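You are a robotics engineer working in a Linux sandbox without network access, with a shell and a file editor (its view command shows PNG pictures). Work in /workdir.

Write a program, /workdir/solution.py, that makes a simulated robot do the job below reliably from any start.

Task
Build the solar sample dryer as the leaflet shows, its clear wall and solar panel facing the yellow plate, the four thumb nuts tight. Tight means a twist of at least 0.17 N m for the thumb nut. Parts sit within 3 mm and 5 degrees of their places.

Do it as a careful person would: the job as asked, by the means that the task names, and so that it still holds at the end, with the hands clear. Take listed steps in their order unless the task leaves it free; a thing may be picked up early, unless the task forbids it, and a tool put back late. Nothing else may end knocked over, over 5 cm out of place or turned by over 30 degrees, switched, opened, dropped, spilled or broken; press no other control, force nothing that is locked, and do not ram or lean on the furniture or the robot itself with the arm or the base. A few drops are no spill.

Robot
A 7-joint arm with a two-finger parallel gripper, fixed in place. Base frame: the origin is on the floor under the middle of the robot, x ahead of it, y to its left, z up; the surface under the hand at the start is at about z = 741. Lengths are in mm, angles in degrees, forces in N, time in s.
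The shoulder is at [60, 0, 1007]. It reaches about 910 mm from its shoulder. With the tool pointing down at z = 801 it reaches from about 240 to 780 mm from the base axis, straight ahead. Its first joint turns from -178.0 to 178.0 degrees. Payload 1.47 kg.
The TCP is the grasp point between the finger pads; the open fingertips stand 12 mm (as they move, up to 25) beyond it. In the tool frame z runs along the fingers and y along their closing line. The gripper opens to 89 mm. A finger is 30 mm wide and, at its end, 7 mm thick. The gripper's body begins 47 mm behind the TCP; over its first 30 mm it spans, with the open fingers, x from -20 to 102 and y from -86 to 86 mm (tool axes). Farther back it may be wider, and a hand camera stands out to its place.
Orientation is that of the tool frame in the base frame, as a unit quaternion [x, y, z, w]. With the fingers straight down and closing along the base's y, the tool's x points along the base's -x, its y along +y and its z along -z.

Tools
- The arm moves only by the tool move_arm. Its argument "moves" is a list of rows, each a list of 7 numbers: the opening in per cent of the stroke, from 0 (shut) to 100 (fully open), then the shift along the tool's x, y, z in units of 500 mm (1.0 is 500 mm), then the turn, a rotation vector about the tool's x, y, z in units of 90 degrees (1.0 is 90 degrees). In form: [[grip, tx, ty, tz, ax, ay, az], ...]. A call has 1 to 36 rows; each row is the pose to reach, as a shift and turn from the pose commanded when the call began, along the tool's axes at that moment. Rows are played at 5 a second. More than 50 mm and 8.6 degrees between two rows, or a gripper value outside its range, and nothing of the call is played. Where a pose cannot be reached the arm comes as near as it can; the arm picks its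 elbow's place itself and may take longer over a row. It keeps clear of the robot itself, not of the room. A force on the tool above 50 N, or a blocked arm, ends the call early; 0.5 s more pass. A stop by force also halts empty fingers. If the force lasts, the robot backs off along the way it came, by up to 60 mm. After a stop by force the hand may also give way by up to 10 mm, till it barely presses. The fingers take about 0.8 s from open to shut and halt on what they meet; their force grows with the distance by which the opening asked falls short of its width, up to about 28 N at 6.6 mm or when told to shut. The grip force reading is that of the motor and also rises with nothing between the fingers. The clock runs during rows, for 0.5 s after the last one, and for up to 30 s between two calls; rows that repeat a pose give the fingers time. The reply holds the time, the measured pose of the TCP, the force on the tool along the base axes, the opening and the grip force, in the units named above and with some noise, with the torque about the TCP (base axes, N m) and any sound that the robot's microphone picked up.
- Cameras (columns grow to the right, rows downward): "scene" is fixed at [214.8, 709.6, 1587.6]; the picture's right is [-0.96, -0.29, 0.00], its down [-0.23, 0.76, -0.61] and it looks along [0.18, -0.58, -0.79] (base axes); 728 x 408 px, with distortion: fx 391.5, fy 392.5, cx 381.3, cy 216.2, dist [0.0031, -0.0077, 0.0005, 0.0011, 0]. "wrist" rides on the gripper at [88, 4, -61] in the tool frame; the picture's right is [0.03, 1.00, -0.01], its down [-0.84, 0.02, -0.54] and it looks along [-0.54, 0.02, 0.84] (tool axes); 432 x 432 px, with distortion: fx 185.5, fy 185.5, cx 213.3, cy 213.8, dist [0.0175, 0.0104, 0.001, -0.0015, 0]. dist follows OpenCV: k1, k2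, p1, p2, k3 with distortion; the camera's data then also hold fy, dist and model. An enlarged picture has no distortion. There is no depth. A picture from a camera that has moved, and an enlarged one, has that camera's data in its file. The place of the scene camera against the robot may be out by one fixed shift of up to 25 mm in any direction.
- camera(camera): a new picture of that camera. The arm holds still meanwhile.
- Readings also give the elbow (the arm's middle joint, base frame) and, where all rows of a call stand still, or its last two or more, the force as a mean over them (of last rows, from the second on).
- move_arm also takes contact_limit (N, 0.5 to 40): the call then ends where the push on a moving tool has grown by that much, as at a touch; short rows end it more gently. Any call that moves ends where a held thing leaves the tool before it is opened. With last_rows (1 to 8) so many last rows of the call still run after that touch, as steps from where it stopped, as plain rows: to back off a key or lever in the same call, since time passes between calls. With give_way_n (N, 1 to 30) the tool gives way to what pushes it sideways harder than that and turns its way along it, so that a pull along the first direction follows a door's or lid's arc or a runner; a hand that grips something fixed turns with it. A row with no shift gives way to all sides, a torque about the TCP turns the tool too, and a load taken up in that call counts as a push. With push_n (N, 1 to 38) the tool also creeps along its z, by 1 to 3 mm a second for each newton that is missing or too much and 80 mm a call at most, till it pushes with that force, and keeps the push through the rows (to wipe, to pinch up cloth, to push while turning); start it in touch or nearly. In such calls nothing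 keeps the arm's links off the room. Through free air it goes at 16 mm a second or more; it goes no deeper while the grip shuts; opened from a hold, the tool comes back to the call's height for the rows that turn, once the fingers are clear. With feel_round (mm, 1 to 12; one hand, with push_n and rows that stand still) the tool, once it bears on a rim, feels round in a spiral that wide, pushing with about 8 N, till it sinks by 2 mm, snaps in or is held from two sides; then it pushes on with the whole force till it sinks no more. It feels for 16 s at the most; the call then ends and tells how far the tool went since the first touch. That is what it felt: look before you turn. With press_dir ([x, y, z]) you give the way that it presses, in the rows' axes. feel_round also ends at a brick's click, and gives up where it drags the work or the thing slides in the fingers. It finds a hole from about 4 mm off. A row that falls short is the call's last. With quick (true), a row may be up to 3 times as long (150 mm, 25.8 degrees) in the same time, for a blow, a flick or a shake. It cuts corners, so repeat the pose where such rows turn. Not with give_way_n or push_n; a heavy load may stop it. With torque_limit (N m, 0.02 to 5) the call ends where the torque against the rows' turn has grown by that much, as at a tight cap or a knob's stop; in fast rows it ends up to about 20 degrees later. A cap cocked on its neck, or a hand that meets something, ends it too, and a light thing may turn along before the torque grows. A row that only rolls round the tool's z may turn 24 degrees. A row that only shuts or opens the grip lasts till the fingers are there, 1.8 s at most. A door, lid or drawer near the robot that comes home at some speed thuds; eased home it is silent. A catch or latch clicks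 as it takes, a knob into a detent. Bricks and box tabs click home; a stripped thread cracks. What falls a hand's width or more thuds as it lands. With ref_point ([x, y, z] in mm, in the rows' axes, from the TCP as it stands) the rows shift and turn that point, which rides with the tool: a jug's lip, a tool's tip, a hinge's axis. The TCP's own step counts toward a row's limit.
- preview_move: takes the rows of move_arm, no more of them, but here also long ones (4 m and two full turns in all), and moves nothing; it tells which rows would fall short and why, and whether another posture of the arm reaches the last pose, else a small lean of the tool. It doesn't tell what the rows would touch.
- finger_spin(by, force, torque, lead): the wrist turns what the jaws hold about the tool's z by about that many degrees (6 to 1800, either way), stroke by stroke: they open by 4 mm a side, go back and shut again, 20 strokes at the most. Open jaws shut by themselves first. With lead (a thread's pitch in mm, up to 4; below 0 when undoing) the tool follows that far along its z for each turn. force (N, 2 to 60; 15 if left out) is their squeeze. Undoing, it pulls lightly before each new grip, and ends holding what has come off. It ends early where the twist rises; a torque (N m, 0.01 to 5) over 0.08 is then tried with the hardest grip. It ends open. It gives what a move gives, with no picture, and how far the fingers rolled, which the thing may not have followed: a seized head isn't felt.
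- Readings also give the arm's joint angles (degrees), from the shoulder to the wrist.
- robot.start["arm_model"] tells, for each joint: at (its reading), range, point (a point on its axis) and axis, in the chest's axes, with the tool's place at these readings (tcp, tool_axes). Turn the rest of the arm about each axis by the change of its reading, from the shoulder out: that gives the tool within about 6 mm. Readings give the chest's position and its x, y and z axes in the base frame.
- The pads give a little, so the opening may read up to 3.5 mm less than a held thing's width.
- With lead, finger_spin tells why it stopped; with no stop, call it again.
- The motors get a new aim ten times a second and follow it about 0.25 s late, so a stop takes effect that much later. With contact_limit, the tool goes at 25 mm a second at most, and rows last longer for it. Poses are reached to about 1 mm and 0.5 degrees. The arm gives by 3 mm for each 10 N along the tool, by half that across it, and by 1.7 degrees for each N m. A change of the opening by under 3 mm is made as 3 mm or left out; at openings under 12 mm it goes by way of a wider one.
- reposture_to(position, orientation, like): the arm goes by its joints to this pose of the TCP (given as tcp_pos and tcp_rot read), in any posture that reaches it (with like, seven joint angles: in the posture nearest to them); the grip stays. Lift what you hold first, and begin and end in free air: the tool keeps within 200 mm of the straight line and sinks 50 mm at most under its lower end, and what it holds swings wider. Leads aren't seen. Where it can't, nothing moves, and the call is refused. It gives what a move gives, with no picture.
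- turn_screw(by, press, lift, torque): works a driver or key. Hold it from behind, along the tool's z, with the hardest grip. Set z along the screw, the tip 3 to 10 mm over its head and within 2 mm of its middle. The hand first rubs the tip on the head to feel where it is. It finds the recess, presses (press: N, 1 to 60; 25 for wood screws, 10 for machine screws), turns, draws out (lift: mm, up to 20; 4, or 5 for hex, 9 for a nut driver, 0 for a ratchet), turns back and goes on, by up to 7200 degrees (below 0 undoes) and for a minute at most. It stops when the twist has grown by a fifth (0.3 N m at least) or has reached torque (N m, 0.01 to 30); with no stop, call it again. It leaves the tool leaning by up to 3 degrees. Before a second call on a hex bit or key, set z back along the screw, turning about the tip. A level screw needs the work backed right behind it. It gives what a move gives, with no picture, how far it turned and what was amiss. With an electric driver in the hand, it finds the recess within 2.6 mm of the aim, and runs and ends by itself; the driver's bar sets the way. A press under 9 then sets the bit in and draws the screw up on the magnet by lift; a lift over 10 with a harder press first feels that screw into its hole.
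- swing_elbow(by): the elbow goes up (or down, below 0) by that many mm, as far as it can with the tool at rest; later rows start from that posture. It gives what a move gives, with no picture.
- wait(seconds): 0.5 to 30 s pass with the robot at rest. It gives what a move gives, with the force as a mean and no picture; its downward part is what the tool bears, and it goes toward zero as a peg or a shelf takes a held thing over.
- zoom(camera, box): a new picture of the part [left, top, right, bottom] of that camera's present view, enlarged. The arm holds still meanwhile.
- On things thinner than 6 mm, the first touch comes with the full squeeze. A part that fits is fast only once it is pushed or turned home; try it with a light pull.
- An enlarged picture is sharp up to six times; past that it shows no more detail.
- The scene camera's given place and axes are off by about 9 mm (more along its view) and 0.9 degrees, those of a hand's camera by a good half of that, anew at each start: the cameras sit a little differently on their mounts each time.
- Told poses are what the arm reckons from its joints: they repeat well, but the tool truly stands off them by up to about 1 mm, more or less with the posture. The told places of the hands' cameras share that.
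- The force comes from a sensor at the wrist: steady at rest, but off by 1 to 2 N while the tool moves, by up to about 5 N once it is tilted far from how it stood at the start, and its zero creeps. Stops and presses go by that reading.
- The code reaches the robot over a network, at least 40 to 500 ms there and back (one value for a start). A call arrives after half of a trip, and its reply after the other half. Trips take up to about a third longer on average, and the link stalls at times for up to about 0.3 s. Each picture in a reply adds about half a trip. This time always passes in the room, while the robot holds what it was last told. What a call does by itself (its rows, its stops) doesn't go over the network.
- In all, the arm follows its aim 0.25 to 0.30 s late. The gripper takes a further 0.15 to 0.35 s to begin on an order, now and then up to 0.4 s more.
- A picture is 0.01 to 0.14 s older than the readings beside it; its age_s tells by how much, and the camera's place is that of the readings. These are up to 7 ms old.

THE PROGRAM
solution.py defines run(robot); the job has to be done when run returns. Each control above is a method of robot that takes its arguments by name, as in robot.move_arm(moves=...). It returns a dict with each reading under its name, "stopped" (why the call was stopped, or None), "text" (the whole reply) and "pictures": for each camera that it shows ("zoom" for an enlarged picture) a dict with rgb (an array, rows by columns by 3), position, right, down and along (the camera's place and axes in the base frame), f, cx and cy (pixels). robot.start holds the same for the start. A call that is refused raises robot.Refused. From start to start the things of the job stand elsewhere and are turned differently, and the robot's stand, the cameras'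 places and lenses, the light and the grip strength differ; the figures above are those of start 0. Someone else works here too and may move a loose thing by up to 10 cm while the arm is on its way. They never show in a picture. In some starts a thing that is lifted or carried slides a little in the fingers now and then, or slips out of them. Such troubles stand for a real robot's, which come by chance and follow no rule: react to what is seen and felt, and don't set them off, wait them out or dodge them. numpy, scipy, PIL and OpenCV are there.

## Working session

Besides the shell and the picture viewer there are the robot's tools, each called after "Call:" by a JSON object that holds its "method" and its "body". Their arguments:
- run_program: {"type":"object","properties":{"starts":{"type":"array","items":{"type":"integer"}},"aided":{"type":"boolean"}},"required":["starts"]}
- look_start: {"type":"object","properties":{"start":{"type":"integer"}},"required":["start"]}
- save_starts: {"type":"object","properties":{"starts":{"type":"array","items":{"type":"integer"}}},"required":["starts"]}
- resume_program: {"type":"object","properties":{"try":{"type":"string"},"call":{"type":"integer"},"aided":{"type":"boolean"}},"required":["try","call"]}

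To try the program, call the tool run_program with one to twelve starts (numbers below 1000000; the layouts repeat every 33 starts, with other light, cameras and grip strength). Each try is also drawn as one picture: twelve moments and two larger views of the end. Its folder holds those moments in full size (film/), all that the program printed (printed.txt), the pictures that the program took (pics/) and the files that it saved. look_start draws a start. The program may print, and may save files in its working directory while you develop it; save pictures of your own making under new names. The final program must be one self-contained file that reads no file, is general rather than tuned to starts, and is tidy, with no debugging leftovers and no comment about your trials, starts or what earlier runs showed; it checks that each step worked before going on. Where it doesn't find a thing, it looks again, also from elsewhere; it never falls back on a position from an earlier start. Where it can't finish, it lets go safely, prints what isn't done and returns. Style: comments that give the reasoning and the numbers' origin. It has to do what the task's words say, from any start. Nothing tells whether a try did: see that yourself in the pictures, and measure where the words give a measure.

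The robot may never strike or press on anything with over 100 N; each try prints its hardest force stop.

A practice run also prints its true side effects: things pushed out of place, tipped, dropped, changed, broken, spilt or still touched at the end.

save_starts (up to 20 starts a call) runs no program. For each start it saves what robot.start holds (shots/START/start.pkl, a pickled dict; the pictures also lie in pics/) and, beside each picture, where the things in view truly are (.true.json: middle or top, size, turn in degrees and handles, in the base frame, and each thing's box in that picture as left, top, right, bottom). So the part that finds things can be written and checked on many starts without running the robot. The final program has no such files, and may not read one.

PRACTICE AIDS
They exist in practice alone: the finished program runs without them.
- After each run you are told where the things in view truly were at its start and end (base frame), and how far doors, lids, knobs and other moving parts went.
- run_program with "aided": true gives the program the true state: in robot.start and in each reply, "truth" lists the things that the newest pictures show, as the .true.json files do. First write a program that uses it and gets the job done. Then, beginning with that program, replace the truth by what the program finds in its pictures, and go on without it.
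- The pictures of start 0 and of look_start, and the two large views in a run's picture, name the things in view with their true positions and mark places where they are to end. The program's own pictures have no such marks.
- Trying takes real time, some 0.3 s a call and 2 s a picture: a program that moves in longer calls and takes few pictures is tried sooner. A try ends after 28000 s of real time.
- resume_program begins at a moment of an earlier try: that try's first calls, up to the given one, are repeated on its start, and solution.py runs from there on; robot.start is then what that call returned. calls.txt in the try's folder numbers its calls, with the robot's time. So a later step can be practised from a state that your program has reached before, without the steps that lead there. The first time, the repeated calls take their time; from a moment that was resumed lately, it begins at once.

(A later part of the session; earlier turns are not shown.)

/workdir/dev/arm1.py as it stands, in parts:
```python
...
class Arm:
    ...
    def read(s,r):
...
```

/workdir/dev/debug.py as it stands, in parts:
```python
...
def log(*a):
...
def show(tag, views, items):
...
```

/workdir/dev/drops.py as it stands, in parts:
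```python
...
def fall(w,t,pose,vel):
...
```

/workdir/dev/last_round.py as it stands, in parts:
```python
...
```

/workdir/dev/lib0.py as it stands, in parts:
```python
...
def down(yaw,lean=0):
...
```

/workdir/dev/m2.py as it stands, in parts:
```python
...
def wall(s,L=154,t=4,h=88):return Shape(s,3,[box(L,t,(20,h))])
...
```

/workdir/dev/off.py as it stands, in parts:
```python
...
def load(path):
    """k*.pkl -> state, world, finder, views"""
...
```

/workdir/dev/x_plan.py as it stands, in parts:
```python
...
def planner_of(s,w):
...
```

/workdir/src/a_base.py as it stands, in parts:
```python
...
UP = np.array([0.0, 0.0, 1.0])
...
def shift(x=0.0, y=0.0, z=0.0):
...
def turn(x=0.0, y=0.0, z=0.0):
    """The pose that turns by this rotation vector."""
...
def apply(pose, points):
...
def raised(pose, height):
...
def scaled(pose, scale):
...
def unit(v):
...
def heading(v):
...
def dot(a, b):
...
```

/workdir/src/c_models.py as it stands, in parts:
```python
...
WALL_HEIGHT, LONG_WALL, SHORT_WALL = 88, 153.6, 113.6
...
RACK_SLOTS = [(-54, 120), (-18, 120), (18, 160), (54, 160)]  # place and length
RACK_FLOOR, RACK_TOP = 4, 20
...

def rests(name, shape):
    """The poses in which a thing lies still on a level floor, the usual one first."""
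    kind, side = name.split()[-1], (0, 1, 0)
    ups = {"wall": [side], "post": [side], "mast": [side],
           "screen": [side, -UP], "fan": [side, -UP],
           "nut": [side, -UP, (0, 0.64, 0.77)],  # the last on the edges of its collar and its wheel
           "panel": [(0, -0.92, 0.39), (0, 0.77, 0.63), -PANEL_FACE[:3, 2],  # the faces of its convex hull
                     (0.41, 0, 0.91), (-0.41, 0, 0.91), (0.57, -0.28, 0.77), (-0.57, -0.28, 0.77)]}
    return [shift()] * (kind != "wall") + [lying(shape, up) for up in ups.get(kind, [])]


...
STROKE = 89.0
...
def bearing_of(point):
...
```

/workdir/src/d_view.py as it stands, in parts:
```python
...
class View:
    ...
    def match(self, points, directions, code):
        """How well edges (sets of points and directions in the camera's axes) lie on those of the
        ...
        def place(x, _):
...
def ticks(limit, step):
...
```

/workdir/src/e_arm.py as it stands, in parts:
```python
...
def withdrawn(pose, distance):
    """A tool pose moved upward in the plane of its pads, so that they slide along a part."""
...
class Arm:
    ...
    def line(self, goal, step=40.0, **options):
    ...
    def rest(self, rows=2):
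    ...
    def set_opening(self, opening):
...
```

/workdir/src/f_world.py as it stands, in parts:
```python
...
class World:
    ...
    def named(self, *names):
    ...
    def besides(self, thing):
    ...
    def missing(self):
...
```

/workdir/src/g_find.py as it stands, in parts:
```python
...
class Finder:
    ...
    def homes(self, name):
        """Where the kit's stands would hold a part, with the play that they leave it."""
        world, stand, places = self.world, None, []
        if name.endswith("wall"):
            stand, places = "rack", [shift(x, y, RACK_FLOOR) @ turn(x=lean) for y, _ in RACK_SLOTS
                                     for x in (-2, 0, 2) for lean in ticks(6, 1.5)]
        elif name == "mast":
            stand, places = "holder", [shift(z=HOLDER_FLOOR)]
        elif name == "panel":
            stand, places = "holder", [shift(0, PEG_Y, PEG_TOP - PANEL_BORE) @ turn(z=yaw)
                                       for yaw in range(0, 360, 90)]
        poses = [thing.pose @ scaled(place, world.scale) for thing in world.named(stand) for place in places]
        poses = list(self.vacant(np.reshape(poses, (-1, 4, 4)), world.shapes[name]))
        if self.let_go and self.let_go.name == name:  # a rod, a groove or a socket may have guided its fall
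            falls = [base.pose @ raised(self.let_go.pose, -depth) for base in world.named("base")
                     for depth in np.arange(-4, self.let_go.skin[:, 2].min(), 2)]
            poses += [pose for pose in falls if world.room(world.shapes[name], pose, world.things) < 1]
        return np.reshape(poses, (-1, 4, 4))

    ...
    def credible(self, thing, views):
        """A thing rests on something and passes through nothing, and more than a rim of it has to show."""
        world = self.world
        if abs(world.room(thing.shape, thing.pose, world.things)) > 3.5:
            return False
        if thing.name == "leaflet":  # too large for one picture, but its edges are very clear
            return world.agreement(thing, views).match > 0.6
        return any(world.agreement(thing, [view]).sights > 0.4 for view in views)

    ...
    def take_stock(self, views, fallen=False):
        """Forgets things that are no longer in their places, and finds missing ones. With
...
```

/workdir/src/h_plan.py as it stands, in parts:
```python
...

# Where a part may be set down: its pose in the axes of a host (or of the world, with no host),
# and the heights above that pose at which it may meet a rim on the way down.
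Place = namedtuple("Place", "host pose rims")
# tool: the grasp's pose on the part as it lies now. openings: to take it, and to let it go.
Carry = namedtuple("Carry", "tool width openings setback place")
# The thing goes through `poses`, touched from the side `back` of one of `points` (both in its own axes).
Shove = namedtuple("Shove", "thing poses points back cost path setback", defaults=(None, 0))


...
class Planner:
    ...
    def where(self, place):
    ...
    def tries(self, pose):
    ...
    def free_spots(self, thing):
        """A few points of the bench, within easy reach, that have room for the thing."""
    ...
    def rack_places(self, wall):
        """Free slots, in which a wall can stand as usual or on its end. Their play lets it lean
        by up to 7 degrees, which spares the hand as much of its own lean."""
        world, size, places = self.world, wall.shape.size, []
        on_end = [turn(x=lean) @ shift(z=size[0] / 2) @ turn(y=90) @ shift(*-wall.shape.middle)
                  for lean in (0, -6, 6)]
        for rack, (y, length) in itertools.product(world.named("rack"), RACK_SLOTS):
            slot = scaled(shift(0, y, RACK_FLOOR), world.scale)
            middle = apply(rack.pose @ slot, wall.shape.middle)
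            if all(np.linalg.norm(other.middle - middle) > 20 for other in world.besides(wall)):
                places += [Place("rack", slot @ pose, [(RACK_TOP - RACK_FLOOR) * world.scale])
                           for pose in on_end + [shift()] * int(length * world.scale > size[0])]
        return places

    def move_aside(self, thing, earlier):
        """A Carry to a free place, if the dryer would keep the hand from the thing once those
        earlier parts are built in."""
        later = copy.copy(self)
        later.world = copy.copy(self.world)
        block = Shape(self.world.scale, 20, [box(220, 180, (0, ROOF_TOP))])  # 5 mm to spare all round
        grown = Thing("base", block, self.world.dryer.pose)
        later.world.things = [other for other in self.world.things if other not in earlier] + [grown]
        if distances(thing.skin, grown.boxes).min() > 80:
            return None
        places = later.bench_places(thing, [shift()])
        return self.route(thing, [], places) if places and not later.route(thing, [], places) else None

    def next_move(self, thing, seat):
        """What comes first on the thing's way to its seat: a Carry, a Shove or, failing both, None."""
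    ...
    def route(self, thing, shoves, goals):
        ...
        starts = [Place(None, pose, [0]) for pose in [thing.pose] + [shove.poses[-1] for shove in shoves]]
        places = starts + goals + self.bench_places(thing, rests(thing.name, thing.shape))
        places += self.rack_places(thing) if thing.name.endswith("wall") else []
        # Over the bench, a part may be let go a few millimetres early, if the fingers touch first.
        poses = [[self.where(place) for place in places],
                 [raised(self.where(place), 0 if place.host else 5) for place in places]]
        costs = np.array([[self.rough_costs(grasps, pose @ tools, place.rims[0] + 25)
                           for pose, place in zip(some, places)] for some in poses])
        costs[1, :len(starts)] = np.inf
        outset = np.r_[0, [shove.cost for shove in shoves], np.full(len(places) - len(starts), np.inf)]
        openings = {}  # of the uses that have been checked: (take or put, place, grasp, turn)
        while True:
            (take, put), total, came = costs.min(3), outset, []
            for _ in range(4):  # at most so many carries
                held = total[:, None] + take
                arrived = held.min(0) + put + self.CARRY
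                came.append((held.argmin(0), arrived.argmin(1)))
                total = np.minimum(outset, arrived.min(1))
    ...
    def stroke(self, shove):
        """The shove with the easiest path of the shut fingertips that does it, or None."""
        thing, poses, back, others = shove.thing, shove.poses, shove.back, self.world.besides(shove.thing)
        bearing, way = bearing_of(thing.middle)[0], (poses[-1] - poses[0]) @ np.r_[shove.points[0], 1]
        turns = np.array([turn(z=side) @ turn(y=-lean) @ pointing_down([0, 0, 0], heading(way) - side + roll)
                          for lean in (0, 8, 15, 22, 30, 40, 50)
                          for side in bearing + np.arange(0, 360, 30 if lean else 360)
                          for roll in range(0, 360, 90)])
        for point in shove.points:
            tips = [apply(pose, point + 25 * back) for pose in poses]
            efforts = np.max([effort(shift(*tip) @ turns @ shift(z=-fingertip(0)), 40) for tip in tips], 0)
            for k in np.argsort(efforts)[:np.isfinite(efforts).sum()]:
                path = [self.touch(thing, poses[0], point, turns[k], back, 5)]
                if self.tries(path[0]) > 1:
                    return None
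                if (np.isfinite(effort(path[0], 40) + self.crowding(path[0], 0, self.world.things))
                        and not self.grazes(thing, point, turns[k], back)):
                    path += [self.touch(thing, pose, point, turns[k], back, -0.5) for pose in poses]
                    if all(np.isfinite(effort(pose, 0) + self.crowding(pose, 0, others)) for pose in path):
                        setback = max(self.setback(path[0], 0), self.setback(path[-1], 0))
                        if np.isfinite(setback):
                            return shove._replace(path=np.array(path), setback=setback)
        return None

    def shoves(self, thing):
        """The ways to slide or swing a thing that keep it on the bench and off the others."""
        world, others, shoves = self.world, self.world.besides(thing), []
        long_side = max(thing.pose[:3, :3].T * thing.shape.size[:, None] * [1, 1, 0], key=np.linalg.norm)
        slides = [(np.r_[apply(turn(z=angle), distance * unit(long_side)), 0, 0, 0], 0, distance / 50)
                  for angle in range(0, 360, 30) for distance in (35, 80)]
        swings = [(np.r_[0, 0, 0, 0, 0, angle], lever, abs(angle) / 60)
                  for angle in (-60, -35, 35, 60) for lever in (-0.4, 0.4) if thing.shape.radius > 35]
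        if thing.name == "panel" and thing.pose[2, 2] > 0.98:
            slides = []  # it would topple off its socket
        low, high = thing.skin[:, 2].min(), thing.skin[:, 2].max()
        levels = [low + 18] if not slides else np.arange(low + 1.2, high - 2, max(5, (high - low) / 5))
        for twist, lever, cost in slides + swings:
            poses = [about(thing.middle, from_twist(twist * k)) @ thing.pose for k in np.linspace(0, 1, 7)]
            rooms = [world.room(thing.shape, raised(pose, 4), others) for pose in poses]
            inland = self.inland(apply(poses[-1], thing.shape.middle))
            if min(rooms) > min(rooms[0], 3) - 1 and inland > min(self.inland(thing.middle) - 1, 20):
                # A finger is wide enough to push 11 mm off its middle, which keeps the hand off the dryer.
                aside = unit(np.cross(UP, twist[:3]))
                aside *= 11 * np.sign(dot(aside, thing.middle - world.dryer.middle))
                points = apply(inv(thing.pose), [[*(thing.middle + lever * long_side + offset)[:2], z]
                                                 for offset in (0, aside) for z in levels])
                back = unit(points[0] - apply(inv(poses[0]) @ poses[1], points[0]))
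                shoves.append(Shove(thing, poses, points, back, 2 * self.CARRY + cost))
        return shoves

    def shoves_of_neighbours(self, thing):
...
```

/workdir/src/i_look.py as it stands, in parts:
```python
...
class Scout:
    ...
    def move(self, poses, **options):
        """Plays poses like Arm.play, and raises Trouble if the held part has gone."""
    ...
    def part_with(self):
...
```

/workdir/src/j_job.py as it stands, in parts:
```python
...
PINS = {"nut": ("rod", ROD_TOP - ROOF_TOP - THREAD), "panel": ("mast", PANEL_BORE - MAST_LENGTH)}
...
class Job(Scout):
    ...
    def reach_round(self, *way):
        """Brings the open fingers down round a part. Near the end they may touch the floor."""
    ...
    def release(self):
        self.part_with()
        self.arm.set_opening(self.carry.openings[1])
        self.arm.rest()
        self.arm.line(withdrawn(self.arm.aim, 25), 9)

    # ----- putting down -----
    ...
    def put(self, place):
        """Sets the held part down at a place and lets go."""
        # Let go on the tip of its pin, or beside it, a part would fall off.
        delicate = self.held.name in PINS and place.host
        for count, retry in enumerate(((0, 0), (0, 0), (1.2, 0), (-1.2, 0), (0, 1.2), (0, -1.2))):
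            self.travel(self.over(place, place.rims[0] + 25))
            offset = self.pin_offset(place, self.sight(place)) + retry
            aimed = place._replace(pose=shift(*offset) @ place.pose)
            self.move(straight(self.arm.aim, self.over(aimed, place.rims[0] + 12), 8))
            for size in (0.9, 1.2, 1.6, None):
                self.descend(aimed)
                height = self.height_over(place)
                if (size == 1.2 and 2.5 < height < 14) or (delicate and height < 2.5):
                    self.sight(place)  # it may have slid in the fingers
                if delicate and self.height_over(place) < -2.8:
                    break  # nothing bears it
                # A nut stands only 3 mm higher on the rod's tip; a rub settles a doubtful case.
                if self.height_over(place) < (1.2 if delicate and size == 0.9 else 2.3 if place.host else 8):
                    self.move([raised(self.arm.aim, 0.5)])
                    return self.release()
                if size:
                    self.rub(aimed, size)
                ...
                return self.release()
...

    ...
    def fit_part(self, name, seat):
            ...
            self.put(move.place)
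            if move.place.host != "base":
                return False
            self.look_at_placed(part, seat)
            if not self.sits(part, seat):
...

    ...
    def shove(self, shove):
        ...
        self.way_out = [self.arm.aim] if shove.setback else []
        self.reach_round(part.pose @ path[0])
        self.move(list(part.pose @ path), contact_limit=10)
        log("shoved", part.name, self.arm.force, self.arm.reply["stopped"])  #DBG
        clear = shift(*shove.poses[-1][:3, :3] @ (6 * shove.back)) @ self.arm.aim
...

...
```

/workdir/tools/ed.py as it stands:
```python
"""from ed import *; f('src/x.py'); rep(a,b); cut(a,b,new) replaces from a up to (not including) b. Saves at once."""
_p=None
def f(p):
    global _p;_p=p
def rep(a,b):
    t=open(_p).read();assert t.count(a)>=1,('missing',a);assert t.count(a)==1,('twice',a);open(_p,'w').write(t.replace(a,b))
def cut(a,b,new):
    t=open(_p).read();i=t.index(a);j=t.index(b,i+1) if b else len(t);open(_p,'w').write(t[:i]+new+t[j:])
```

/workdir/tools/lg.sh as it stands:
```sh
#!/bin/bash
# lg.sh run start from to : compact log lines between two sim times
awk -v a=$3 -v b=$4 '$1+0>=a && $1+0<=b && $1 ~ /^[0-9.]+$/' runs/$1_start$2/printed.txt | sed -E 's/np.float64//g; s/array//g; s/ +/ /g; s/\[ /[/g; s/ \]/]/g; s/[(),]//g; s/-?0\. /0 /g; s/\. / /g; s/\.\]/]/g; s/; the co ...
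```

```bash
cd /workdir && sed -n 20,154p src/f_world.py
```

```text
    def nearest_rest(self):
        """The third row of the resting pose that is most like the thing's, and its tilt from that."""
        turns = symmetries(self.name, self.shape)
        ups = np.array([(rest @ s)[2] for rest in rests(self.name, self.shape) for s in turns])
        tilts = angle_between(ups[:, :3], self.pose[2, :3])
        return ups[tilts.argmin()], tilts.min()

    def off(self, pose):
        """How far, in mm and degrees, the thing is from lying as it would at that pose."""
        angle = min(gap(pose, self.pose @ s)[1] for s in symmetries(self.name, self.shape))
        return (np.linalg.norm(self.middle - apply(pose, self.shape.middle)),
                angle_between(pose[:3, 2], self.pose[:3, 2]) if self.name == "nut" else angle)


class Body:
    """What moves with the tool, in the tool's axes: the hand and perhaps a part."""

    def __init__(self, boxes):
        self.boxes, self.skin = boxes, skin(boxes, 16)
        self.corners = np.insert(skin(boxes, 1000), 3, 1, axis=1).T


class World:
    AMPLE = 30.0  # more room than this is never asked for

    def __init__(self):
        self.things, self.wanted = [], dict(KIT)
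        self.rear = None  # the direction away from the base's yellow plate
        self.set_sizes(0.96, ROUGH_BENCH)

    def set_sizes(self, scale, bench):
        self.scale, self.bench, self.shapes = scale, bench, make_shapes(scale)

    def named(self, *names):
        return [thing for thing in self.things if thing.name in names]

    def besides(self, thing):
        return [other for other in self.things if other is not thing]

    def missing(self):
        return [name for name, count in self.wanted.items() if len(self.named(name)) < count]

    @property
    def dryer(self):
        """The base, with all that has been built on it."""
        return self.named("base")[0]

    def join(self, thing, seat):
        self.things.remove(thing)
        self.wanted[thing.name] -= 1
        self.dryer.shape = self.shapes["base"] = self.dryer.shape.joined(thing.shape, seat)

    def round_about(self, thing):
        """The boxes of the other things that are near enough to hide some of this one."""
        return [b for other in self.besides(thing)
                if np.linalg.norm(other.middle - thing.middle) < other.shape.radius + thing.shape.radius + 80
                for b in other.boxes]

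    def room(self, body, pose, things):
        """The least distance of the body at that pose from the bench and those things."""
        points = apply(pose, body.skin)
        room = min(self.AMPLE, points[:, 2].min() - self.bench)
        for thing in things:
            shape, local = thing.shape, apply(inv(thing.pose), points)
            near = local[(np.abs(local - shape.middle) < shape.size / 2 + max(room, 0) + 10).all(1)]
            if len(near):
                room = min(room, distances(near, shape.boxes).min(),
                           distances(apply(inv(pose) @ thing.pose, shape.skin), body.boxes).min())
        return room

    def floors(self):
        """The level faces that are wide enough to lie on, each as its middle and radius."""
        return [(self.bench * UP, np.inf)] + [
            (apply(frame, half * UP), np.hypot(*half[:2])) for thing in self.things if thing.name != "fan"
            for frame, half in thing.boxes if frame[2, 2] > 0.999 and min(half[:2]) > 20]

    def at_rest(self, thing):
        """The thing's pose made exact, if it lies level on a floor within what a fit can tell."""
        up, tilt = thing.nearest_rest()
        pose = thing.pose @ about(thing.shape.middle, turn_onto(up[:3], thing.pose[2, :3]))
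        above = min((pose[2, 3] - up[3] - middle[2] for middle, radius in self.floors()
                     if np.hypot(*(thing.middle - middle)[:2]) < radius), key=abs)
        if thing.name == "base" or (tilt < np.degrees(2 / thing.shape.radius) and abs(above) < 2.5):
            return raised(pose, -above)
        return None

    def twins(self, thing):
        """The other ways to read the same outline."""
        turns = [scaled(TWINS[thing.name], self.scale)] if thing.name in TWINS else []
        return [Thing(thing.name, thing.shape, thing.pose @ other) for other in turns]

    def poise(self, thing):
        """How likely a thing is to lie as it does: by itself, leaning on another, or neither."""
        if self.room(thing.shape, thing.pose, self.named("base")) < -2.2:
            return 0.6
        if thing.nearest_rest()[1] < 6:
            return 1.0
        return 0.87 if distances(thing.skin, self.round_about(thing)).min() < 7 else 0.6

    def agreement(self, thing, views):
        return agreement(thing.shape, thing.pose, views, self.round_about(thing))

    def fit(self, thing, views, spread, reaches=(1.5, 1.0, 0.6, 0.4)):
        def place(x, _):
            return about(thing.middle, from_twist(x)) @ thing.pose

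        x, _, _ = fit_edges(thing.shape, views, place, spread, self.round_about(thing), reaches)
        thing.pose = place(x, None)

    def refit(self, thing, views, reach=0.0, swing=0.0):
        """Fits a thing anew, searching `reach` mm and `swing` degrees round its pose."""
        if reach:
            step = max(1.0, reach / 12)
            shifts = ticks(reach, step)
            turns = ticks(swing, np.degrees(step / np.hypot(*thing.shape.size[:2] / 2)))
            poses = variations(thing.pose, shift(*thing.middle), shifts, shifts, [0], [0], [0], turns)
            thing.pose = best_of(thing.shape, views, poses, thing.pose, self.round_about(thing), step)
        if thing.name not in ("base", "rack"):
            self.fit(thing, views, (3, 3, 2, 3, 3, 3), (2.5, 1.5, 1.0, 0.6))
        level = self.at_rest(thing)
        if level is not None:
            thing.pose = level
            self.fit(thing, views, (2, 2, 0.3, 0.05, 0.05, 2))
        return self.agreement(thing, views)

    def correct_to_twin(self, thing, views):
        """Turns a thing round if that explains clearly more of the pictures, and tells whether it does."""
        pose, likelihood = thing.pose, self.agreement(thing, views).evidence * self.poise(thing)
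        for twin in self.twins(thing):
            thing.pose = twin.pose
            if self.refit(thing, views).evidence * self.poise(thing) > 1.1 * likelihood + 3:
                return True
        thing.pose = pose
        return False
```

```bash
cd /workdir && for d in runs/02[67]_start* runs/03[56]_start*; do r=${d#runs/}; tools/lg.sh ${r%%_*} ${r##*start} 0 9999 200 | awk -v r=$r '/ width 8[0-9]/{on=1;s=r" w"$4":";next} on&&/ down /{gsub(/\[/,"",$3); s=s" "$3} on&&/TROUBLE/{print s" -> "substr($0,16,45);on=0} on&&/ width [0-9]\./{print s" -> w"$3;on=0}'; done | cut -c1-170; sed -n '/^def scaled/,/^def /p' src/a_base.py; grep -n "WALL" src/*.py | cut -c1-150; sed -n '/def look_round/,/^    def search/p' src/i_look.py
```

```text
026_start35 w87.98: -> the louvred wall slipped out
026_start35 w87.98: 0.3 -> w4.5
026_start37 w82.19: -1.1 -> the fingers met something
027_start66 w85.05: 0.3 -> w4.0
027_start66 w85.05: -0.2 -> w4.0
027_start69 w82.01: -1.7 -> w3.5
027_start69 w82.01: -1.1 -> w4.3
027_start70 w82.26: -0.7 -> w3.6
027_start73 w83.4: -1.1 -> w3.6
027_start73 w83.4: -1.1 -> w3.6
035_start55 w85.5: -17.7 -0.3 -> the louvred wall is not where it was seen
035_start59 w83.21: -0.9 -> w4.0
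035_start61 w85.64: -17 -15.9 0.3 -> w5.9
036_start133 w83.03: -16.3 -16.3 -16.3 -16.2 -16.5 -16.6 -16.6 -16.6 -16.5 -16.4 -16.5 -16.4 -16.3 -16.3 -16.3 -16.4 -16.3 -16.3 -16.3 -16.3 -2.7 -2.2 -> the fingers met 
036_start134 w87.77: -2 -> the arm did not get where it was sent
036_start134 w87.77: 0.7 -> the arm did not get where it was sent
036_start140 w87.53: 2.2 -> w4.1
036_start140 w87.53: 20.9 20.7 20.3 20.1 20 20.2 20.1 19.9 7.2 6.4 6.8 7 -> w4.1
036_start142 w81.71: -16.4 -16.5 -16.4 -16.2 -3.6 -3.3 -2.3 -1.5 -> the louvred wall is not where it was seen
036_start143 w3.88: -> the fingers did not shut squarely on the louv
036_start146 w81.94: -3.1 -2.4 -3.3 -3 -16.3 -1.9 -> the louvred wall is not where it was seen
036_start147 w85.34: -2.2 -> w3.9
036_start61 w85.59: -> the black wall slipped out
036_start61 w85.59: -19.3 -2 -> w4.1
036_start61 w85.59: -3.1 -3 -2.9 -3.5 -18.3 -4.8 -4.3 -4.5 -> the louvred wall is not where it was seen
036_start61 w85.59: -16.6 -2.8 -2.4 -2.1 -> the fingers met something
036_start61 w85.59: -0.9 -> the fingers met something
036_start64 w87.86: 0.3 -> w3.9
def scaled(pose, scale):
    return shift(*pose[:3, 3] * (scale - 1)) @ pose


def unit(v):
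src/c_models.py:9:WALL_HEIGHT, LONG_WALL, SHORT_WALL = 88, 153.6, 113.6
src/c_models.py:37:        "black wall": Shape(scale, 2, [box(LONG_WALL, 3.9, (0, WALL_HEIGHT))]),
src/c_models.py:38:        "clear wall": Shape(scale, 2, [box(LONG_WALL, 3.9, (0, WALL_HEIGHT))]),
src/c_models.py:39:        "louvred wall": Shape(scale, 2, [box(SHORT_WALL, 3.9, (0, WALL_HEIGHT))]),
src/h_plan.py:25:    end = (SHORT_WALL if name == "louvred wall" else LONG_WALL) / 2
src/h_plan.py:31:                 *[(shift(x, 0, 44) @ flat, WALL_HEIGHT, floor, cost)  # by its edges
    def look_round(self, point):
        """Takes stock within 190 mm of a place, from its four sides and from above."""
        self.arm.opening = STROKE
        target, (bearing, distance), views = np.r_[point[:2], self.world.bench + 40], bearing_of(point), []
        places = [(-85, -70, 0), (-85, 70, 0), (0, 0, 0), (85, 70, 0), (85, -70, 0)]
        for aside, out, _ in apply(turn(z=wrap(19 * self.retries, 50)), places):
            eye = at_bearing(bearing + np.degrees(aside / max(distance, 300)),
                             np.clip(distance, 310, 650) + out, self.world.bench + 365)
            self.raise_elbow()
            self.hover(raised(self.vantage(eye, target), -30), 30)
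            views.append(self.cameras.view("wrist", target, 175))
            views[-1].doubt = 0.3
        views += [self.cameras.view(camera, target, 150) for camera in self.eyes[1:]]
        keep("round", self, views)  #DBG
        self.finder.take_stock(views, fallen=True)
        show("round", views[2::3], self.world.things)  #DBG

    def search(self, names):
```

```bash
cd /workdir && sed -n '/^def lying/,/^def rests/p' src/c_models.py && PYTHONPATH=tools python - <<'EOF'
from ed import *
f('src/c_models.py')
rep('''def rests(name, shape):
''','''def wall_length(name):
    return SHORT_WALL if name == "louvred wall" else LONG_WALL


def on_end(name):
    """The pose of a full-sized wall that stands on a short edge."""
    return shift(z=wall_length(name) / 2) @ turn(y=90) @ shift(z=-WALL_HEIGHT / 2)


def rests(name, shape):
''')
f('src/h_plan.py')
rep('''    end = (SHORT_WALL if name == "louvred wall" else LONG_WALL) / 2
''','''    end = wall_length(name) / 2
''')
rep('''# Where a part may be set down: its pose in the axes of a host (or of the world, with no host),
# and the heights above that pose at which it may meet a rim on the way down.
Place = namedtuple("Place", "host pose rims")
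''','''# Where a part may be set down: its pose in the axes of a host (or of the world, with no host),
# and the heights above that pose at which it may meet a rim on the way down.
Place = namedtuple("Place", "host pose rims cost", defaults=(0,))
''')
rep('''# The thing goes through `poses`, touched from the side `back` of one of `points` (both in its own axes).
Shove = namedtuple("Shove", "thing poses points back cost path setback", defaults=(None, 0))
''','''# The thing goes through `poses`, touched at one of `contacts`. Each is a point and the way `back`
# from it, in the thing's own axes.
Shove = namedtuple("Shove", "thing poses contacts cost back path setback", defaults=(None, None, 0))
''')
cut('''        """Free slots, in which a wall can stand as usual''','''    def move_aside(''','''        """Free slots, in which a wall can stand as usual or on its end. Their play lets it go in
        at a lean, though less smoothly, which spares the hand as much of its own lean."""
        world, places = self.world, []
        stances = [(turn(x=lean) @ on_end(wall.name), 2 * abs(lean)) for lean in (0, -5, 5)]
        for rack, (y, length) in itertools.product(world.named("rack"), RACK_SLOTS):
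            slot, rims = shift(0, y, RACK_FLOOR), [(RACK_TOP - RACK_FLOOR) * world.scale]
            middle = apply(rack.pose @ scaled(slot, world.scale), wall.shape.middle)
            if all(np.linalg.norm(other.middle - middle) > 20 for other in world.besides(wall)):
                places += [Place("rack", scaled(slot @ pose, world.scale), rims, cost)
                           for pose, cost in stances + [(shift(), 0)] * (length > wall_length(wall.name))]
        return places

''')
rep('''        costs[1, :len(starts)] = np.inf
''','''        costs[1] += np.array([place.cost for place in places])[:, None, None]
        costs[1, :len(starts)] = np.inf
''')
rep('''        thing, poses, back, others = shove.thing, shove.poses, shove.back, self.world.besides(shove.thing)
        bearing, way = bearing_of(thing.middle)[0], (poses[-1] - poses[0]) @ np.r_[shove.points[0], 1]
''','''        thing, poses, others = shove.thing, shove.poses, self.world.besides(shove.thing)
        bearing, way = bearing_of(thing.middle)[0], (poses[-1] - poses[0]) @ np.r_[shove.contacts[0][0], 1]
''')
rep('''        for point in shove.points:
''','''        for point, back in shove.contacts:
''')
rep('''                if self.tries(path[0]) > 1:
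                    return None
''','''                if self.tries(path[0]) > 1:
                    break
''')
rep('''shove._replace(path=np.array(path), setback=setback)''','''shove._replace(back=back, path=np.array(path), setback=setback)''')
rep('''                shoves.append(Shove(thing, poses, points, back, 2 * self.CARRY + cost))
        return shoves
''','''                contacts = self.drags(thing, twist[:3]) + [(point, back) for point in points]
                shoves.append(Shove(thing, poses, contacts, 2 * self.CARRY + cost))
        return shoves

    @staticmethod
    def drags(thing, way):
        """Contacts on the face of a wall that lies flat, where the fingertips grip better than the
        floor does. Drawn from ahead of its middle, it keeps its heading."""
        if not (thing.name.endswith("wall") and abs(thing.pose[2, 1]) > 0.95 and way.any()):
            return []
        face, ahead = np.array([0, np.sign(thing.pose[2, 1]), 0]), unit(way @ thing.pose[:3, :3] * [1, 0, 1])
        farthest = 1 / np.abs(ahead / (thing.shape.size / 2 - 14)).max()
        return [(thing.shape.middle + share * farthest * ahead, face) for share in (0.5, 1, 0)]
''')
f('src/g_find.py')
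rep('''        world, stand, places = self.world, None, []
        if name.endswith("wall"):
            stand, places = "rack", [shift(x, y, RACK_FLOOR) @ turn(x=lean) for y, _ in RACK_SLOTS
                                     for x in (-2, 0, 2) for lean in ticks(6, 1.5)]
''','''        world, stand, places = self.world, None, []
        handled = self.let_go is not None and self.let_go.name == name
        if name.endswith("wall"):
            stand, places = "rack", [shift(x, y, RACK_FLOOR) @ turn(x=lean) @ stance for y, _ in RACK_SLOTS
                                     for x in (-2, 0, 2) for lean in ticks(6, 1.5)
                                     for stance in [shift()] + [on_end(name)] * handled]
''')
rep('''        if self.let_go and self.let_go.name == name:  # a rod''','''        if handled:  # a rod''')
rep('''        """A thing rests on something and passes through nothing, and more than a rim of it has to show."""
        world = self.world
        if abs(world.room(thing.shape, thing.pose, world.things)) > 3.5:
            return False
''','''        """A thing rests on something less steep than the leaflet and passes through nothing but a
        slot, and more than a rim of it has to show."""
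        def room(but):
            return world.room(thing.shape, thing.pose, [other for other in world.things if other.name != but])

        world = self.world
        if room("leaflet") > 3.5 or room("rack" if thing.name.endswith("wall") else None) < -3.5:
            return False
''')
f('src/j_job.py')
rep('''        self.part_with()
        self.arm.set_opening(self.carry.openings[1])
        self.arm.rest()
        self.arm.line(withdrawn(self.arm.aim, 25), 9)
''','''        arm, part = self.arm, self.part_with()
        arm.set_opening(self.carry.openings[1])
        arm.rest()
        if self.carry.width > STROKE - 10:  # drawn along a wall's edges, the pads would take it with them
            face = part.pose[:3, 1]
            arm.line(shift(*-11 * np.sign(dot(face, arm.aim[:3, 2])) * face) @ arm.aim, 3)
        arm.line(withdrawn(arm.aim, 25), 9)
''')
rep('''        delicate = self.held.name in PINS and place.host
''','''        delicate = self.held.name in PINS and place.host
        slack = 2.3 if place.host == "base" else 8
''')
rep('''(1.2 if delicate and size == 0.9 else 2.3 if place.host else 8)''','''(1.2 if delicate and size == 0.9 else slack)''')
rep('''            if move.place.host != "base":
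                return False
''','''            if move.place.host == "rack":  # it may come to lean either way in its slot
                world.things.remove(part)
                self.suspect = part.middle
            if move.place.host != "base":
                return False
''')
rep('''        self.reach_round(part.pose @ path[0])
        self.move(list(part.pose @ path), contact_limit=10)
''','''        path = part.pose @ path
        self.reach_round(path[0])
        if dot(part.pose[2, :3], shove.back) > 0.9:  # from above: 1.5 mm past the touch, it presses with 5 N
            self.arm.line(raised(path[1], -3), 1.2, contact_limit=3.5)
            path = raised(path[1:], self.arm.aim[2, 3] - 1.5 - path[1][2, 3])
            self.move([path[0]])
            log("pressing", self.arm.force)  #DBG
        self.move(list(path), contact_limit=10)
''')
EOF
sed -n '/^def raised/,/^def /p;/^def ticks/,/^def /p' src/a_base.py; grep -n "\.points\|\.back" dev/*.py | head
```

```text
def lying(shape, up):
    """The pose in which a shape touches a level floor with that direction of its own upward."""
    pose = turn_onto(up, UP)
    return raised(pose, -apply(pose, shape.skin)[:, 2].min())


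def rests(name, shape):
def raised(pose, height):
    return shift(z=height) @ pose


def scaled(pose, scale):
```

```bash
cd /workdir && cat > dev/x_iter.py <<'EOF'
"""x_iter.py RUN:START:time ...: finder on the first look round after that time, then the planner with toy physics"""
__name__='x'
exec(open('dev/x_plan.py').read())
import re,mujoco
rng=np.random.default_rng(1)
exec('def geoms'+open('dev/drops.py').read().split('def geoms')[1].split('log=lambda')[0])
L=[]
def log(*a):L.append(a)
for a in sys.argv[1:]:
    r,st,t=a.split(':');d=f'runs/{r}_start{st}';t0=time.time()
    k=next(int(l.split()[2]) for l in open(d+'/printed.txt') if re.match(r' *[\d.]+ keep ',l) and float(l.split()[0])>=float(t))
    s,w,F,V=load(glob.glob(d+'/k%02d_*.pkl'%k)[0]);P,n,seat=planner_of(s,w);L.clear();F.take_stock(V,True)
    out=str([(x[0].tolist(),x[1],x[2].round(2).tolist()) for l in L if l[0]=='found' for x in l[2]])+' '
    if n in w.missing():print(a,'not found');continue
    t=w.named(n)[-1]
    for _ in range(9):
        m=P.next_move(t,seat)
        if m is None:out+=' NONE';break
        if isinstance(m,Shove):
            out+='d' if m.thing.pose[2,:3]@m.back>.9 else 's';out+='N'*(m.thing is not t);P.tried.append(m.path[0]);m.thing.pose=fall(w,m.thing,raised(m.poses[-1],1),0*UP)
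        else:
            out+={'base':'B','rack':'r',None:'c'}[m.place.host]+'!'*(m.place.cost>0)
            if m.place.host=='base':break
            t.pose=P.where(m.place)
    print(a,out,'%.0fs'%(time.time()-t0),flush=True)
EOF
(timeout 570 python dev/x_iter.py 036:142:482 036:142:764 036:143:428 036:133:1063 036:134:550 035:54:400 > v/f1.txt 2>&1 &  timeout 570 python dev/x_iter.py 036:146:478 036:146:705 036:146:950 036:133:735 036:61:1485 036:134:750 036:143:863 036:143:2600 > v/f2.txt 2>&1; wait); cat v/f1.txt v/f2.txt | cut -c1-200
```

```text
036:142:482 [([626.0, -87.0, 734.0], 90, [0.95, 5.26])] dcrB 39s
036:142:764 [([469.0, -188.0, 754.0], 90, [0.96, 5.1])] dcrB 28s
036:143:428 [([386.0, 524.0, 754.0], 96, [0.77, 5.3])] sdrB 29s
036:133:1063 [([463.0, 326.0, 765.0], 90, [0.94, 3.9])] dcr!B 106s
036:134:550 [([655.0, 416.0, 754.0], 94, [0.82, 3.45])] ddddddddd 250s
035:54:400 [([514.0, 175.0, 758.0], 91, [0.55, 5.7])] r!B 12s
036:146:478 [([427.0, 289.0, 757.0], 90, [0.93, 4.45])] ddrB 82s
036:146:705 [([447.0, 455.0, 790.0], 90, [0.73, 4.26])] rB 19s
036:146:950 [([504.0, 500.0, 787.0], 12, [0.66, 4.4])] B 15s
036:133:735 [([358.0, 463.0, 800.0], 90, [0.66, 4.23])] B 17s
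036:61:1485 [([288.0, 630.0, 824.0], 90, [0.7, 4.37])] B 20s
036:134:750 [([532.0, 490.0, 809.0], 14, [0.74, 4.58])] B 16s
036:143:863 [([212.0, 480.0, 753.0], 101, [0.91, 5.27])] sNddsssssd 117s
036:143:2600 [([352.0, 513.0, 751.0], 71, [0.73, 3.87])] ssdrB 36s
```

```bash
cd /workdir; PYTHONPATH=tools python - <<'EOF'
from ed import *
f('dev/x_iter.py')
rep('''        if m is None:out+=' NONE';break
''','''        if os.environ.get('V'):print('  at',t.middle.round(),round(heading(t.pose[:3,0])),round(t.pose[2,1],2),'->',apply(m.poses[-1],t.shape.middle).round() if isinstance(m,Shove) else None,'plans',sum(l[0]=='plan' for l in L),'spot',next(P.free_spots(t)).round(),'shoves',len(P.shoves(t)),flush=True);L.clear()
        if m is None:out+=' NONE';break
''')
rep('import re,mujoco','import re,mujoco,os')
EOF
(V=1 timeout 570 python dev/x_iter.py 036:134:550 > v/f1.txt 2>&1 & V=1 timeout 570 python dev/x_iter.py 036:143:863 > v/f2.txt 2>&1; python dev/last_round.py v/m.png 036:134:550 036:143:863; wait); cat v/f1.txt v/f2.txt | cut -c1-200
```

```text
  at [655. 416. 754.] -94 1.0 -> [674. 445. 754.] plans 1 spot [579. -36. 750.] shoves 5
  at [675. 445. 752.] -93 1.0 -> [673. 410. 752.] plans 0 spot [579. -36. 750.] shoves 10
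  at [673. 410. 752.] -93 1.0 -> [657. 441. 752.] plans 0 spot [579. -36. 750.] shoves 7
  at [657. 441. 752.] -93 1.0 -> [673. 409. 752.] plans 0 spot [579. -36. 750.] shoves 7
  at [673. 409. 752.] -93 1.0 -> [657. 441. 752.] plans 0 spot [579. -36. 750.] shoves 7
  at [657. 441. 752.] -93 1.0 -> [673. 409. 752.] plans 0 spot [579. -36. 750.] shoves 7
  at [673. 409. 752.] -93 1.0 -> [657. 441. 752.] plans 0 spot [579. -36. 750.] shoves 7
  at [657. 441. 752.] -93 1.0 -> [686. 421. 752.] plans 0 spot [579. -36. 750.] shoves 7
  at [686. 421. 752.] -93 1.0 -> [657. 440. 752.] plans 0 spot [579. -36. 750.] shoves 8
036:134:550 [([655.0, 416.0, 754.0], 94, [0.82, 3.45])] ddddddddd 247s
  at [212. 480. 753.] 107 -0.97 -> [ 82. 461. 778.] plans 0 spot [436. 481. 734.] shoves 0
  at [212. 480. 753.] 107 -0.97 -> [204. 446. 753.] plans 1 spot [202. 437. 734.] shoves 4
  at [204. 447. 748.] 106 -0.97 -> [214. 414. 748.] plans 0 spot [202. 437. 734.] shoves 1
  at [214. 414. 746.] 105 -0.99 -> [ 60. 434. 778.] plans 0 spot [202. 437. 734.] shoves 0
  at [214. 414. 746.] 105 -0.99 -> [180. 423. 746.] plans 1 spot [171. 446. 734.] shoves 4
  at [181. 423. 736.] 105 -1.0 -> None plans 1 spot [171. 446. 734.] shoves 1
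  at [286. 608. 795.] 63 -0.0 -> None plans 1 spot [171. 446. 734.] shoves 32
036:143:863 [([212.0, 480.0, 753.0], 101, [0.91, 5.27])] sNddsNdrB 31s
```

View /workdir/v/m.png

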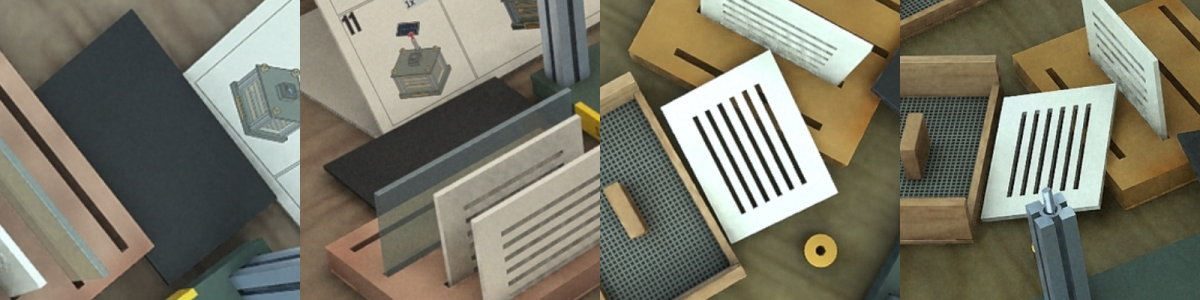

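```bash
cd /workdir && python tools/build.py "drops=[4,5,6,9]" p=0.75 seed=5 last=10 max_calls=1500 max_troubles=10
```

```text
2524 lines
```

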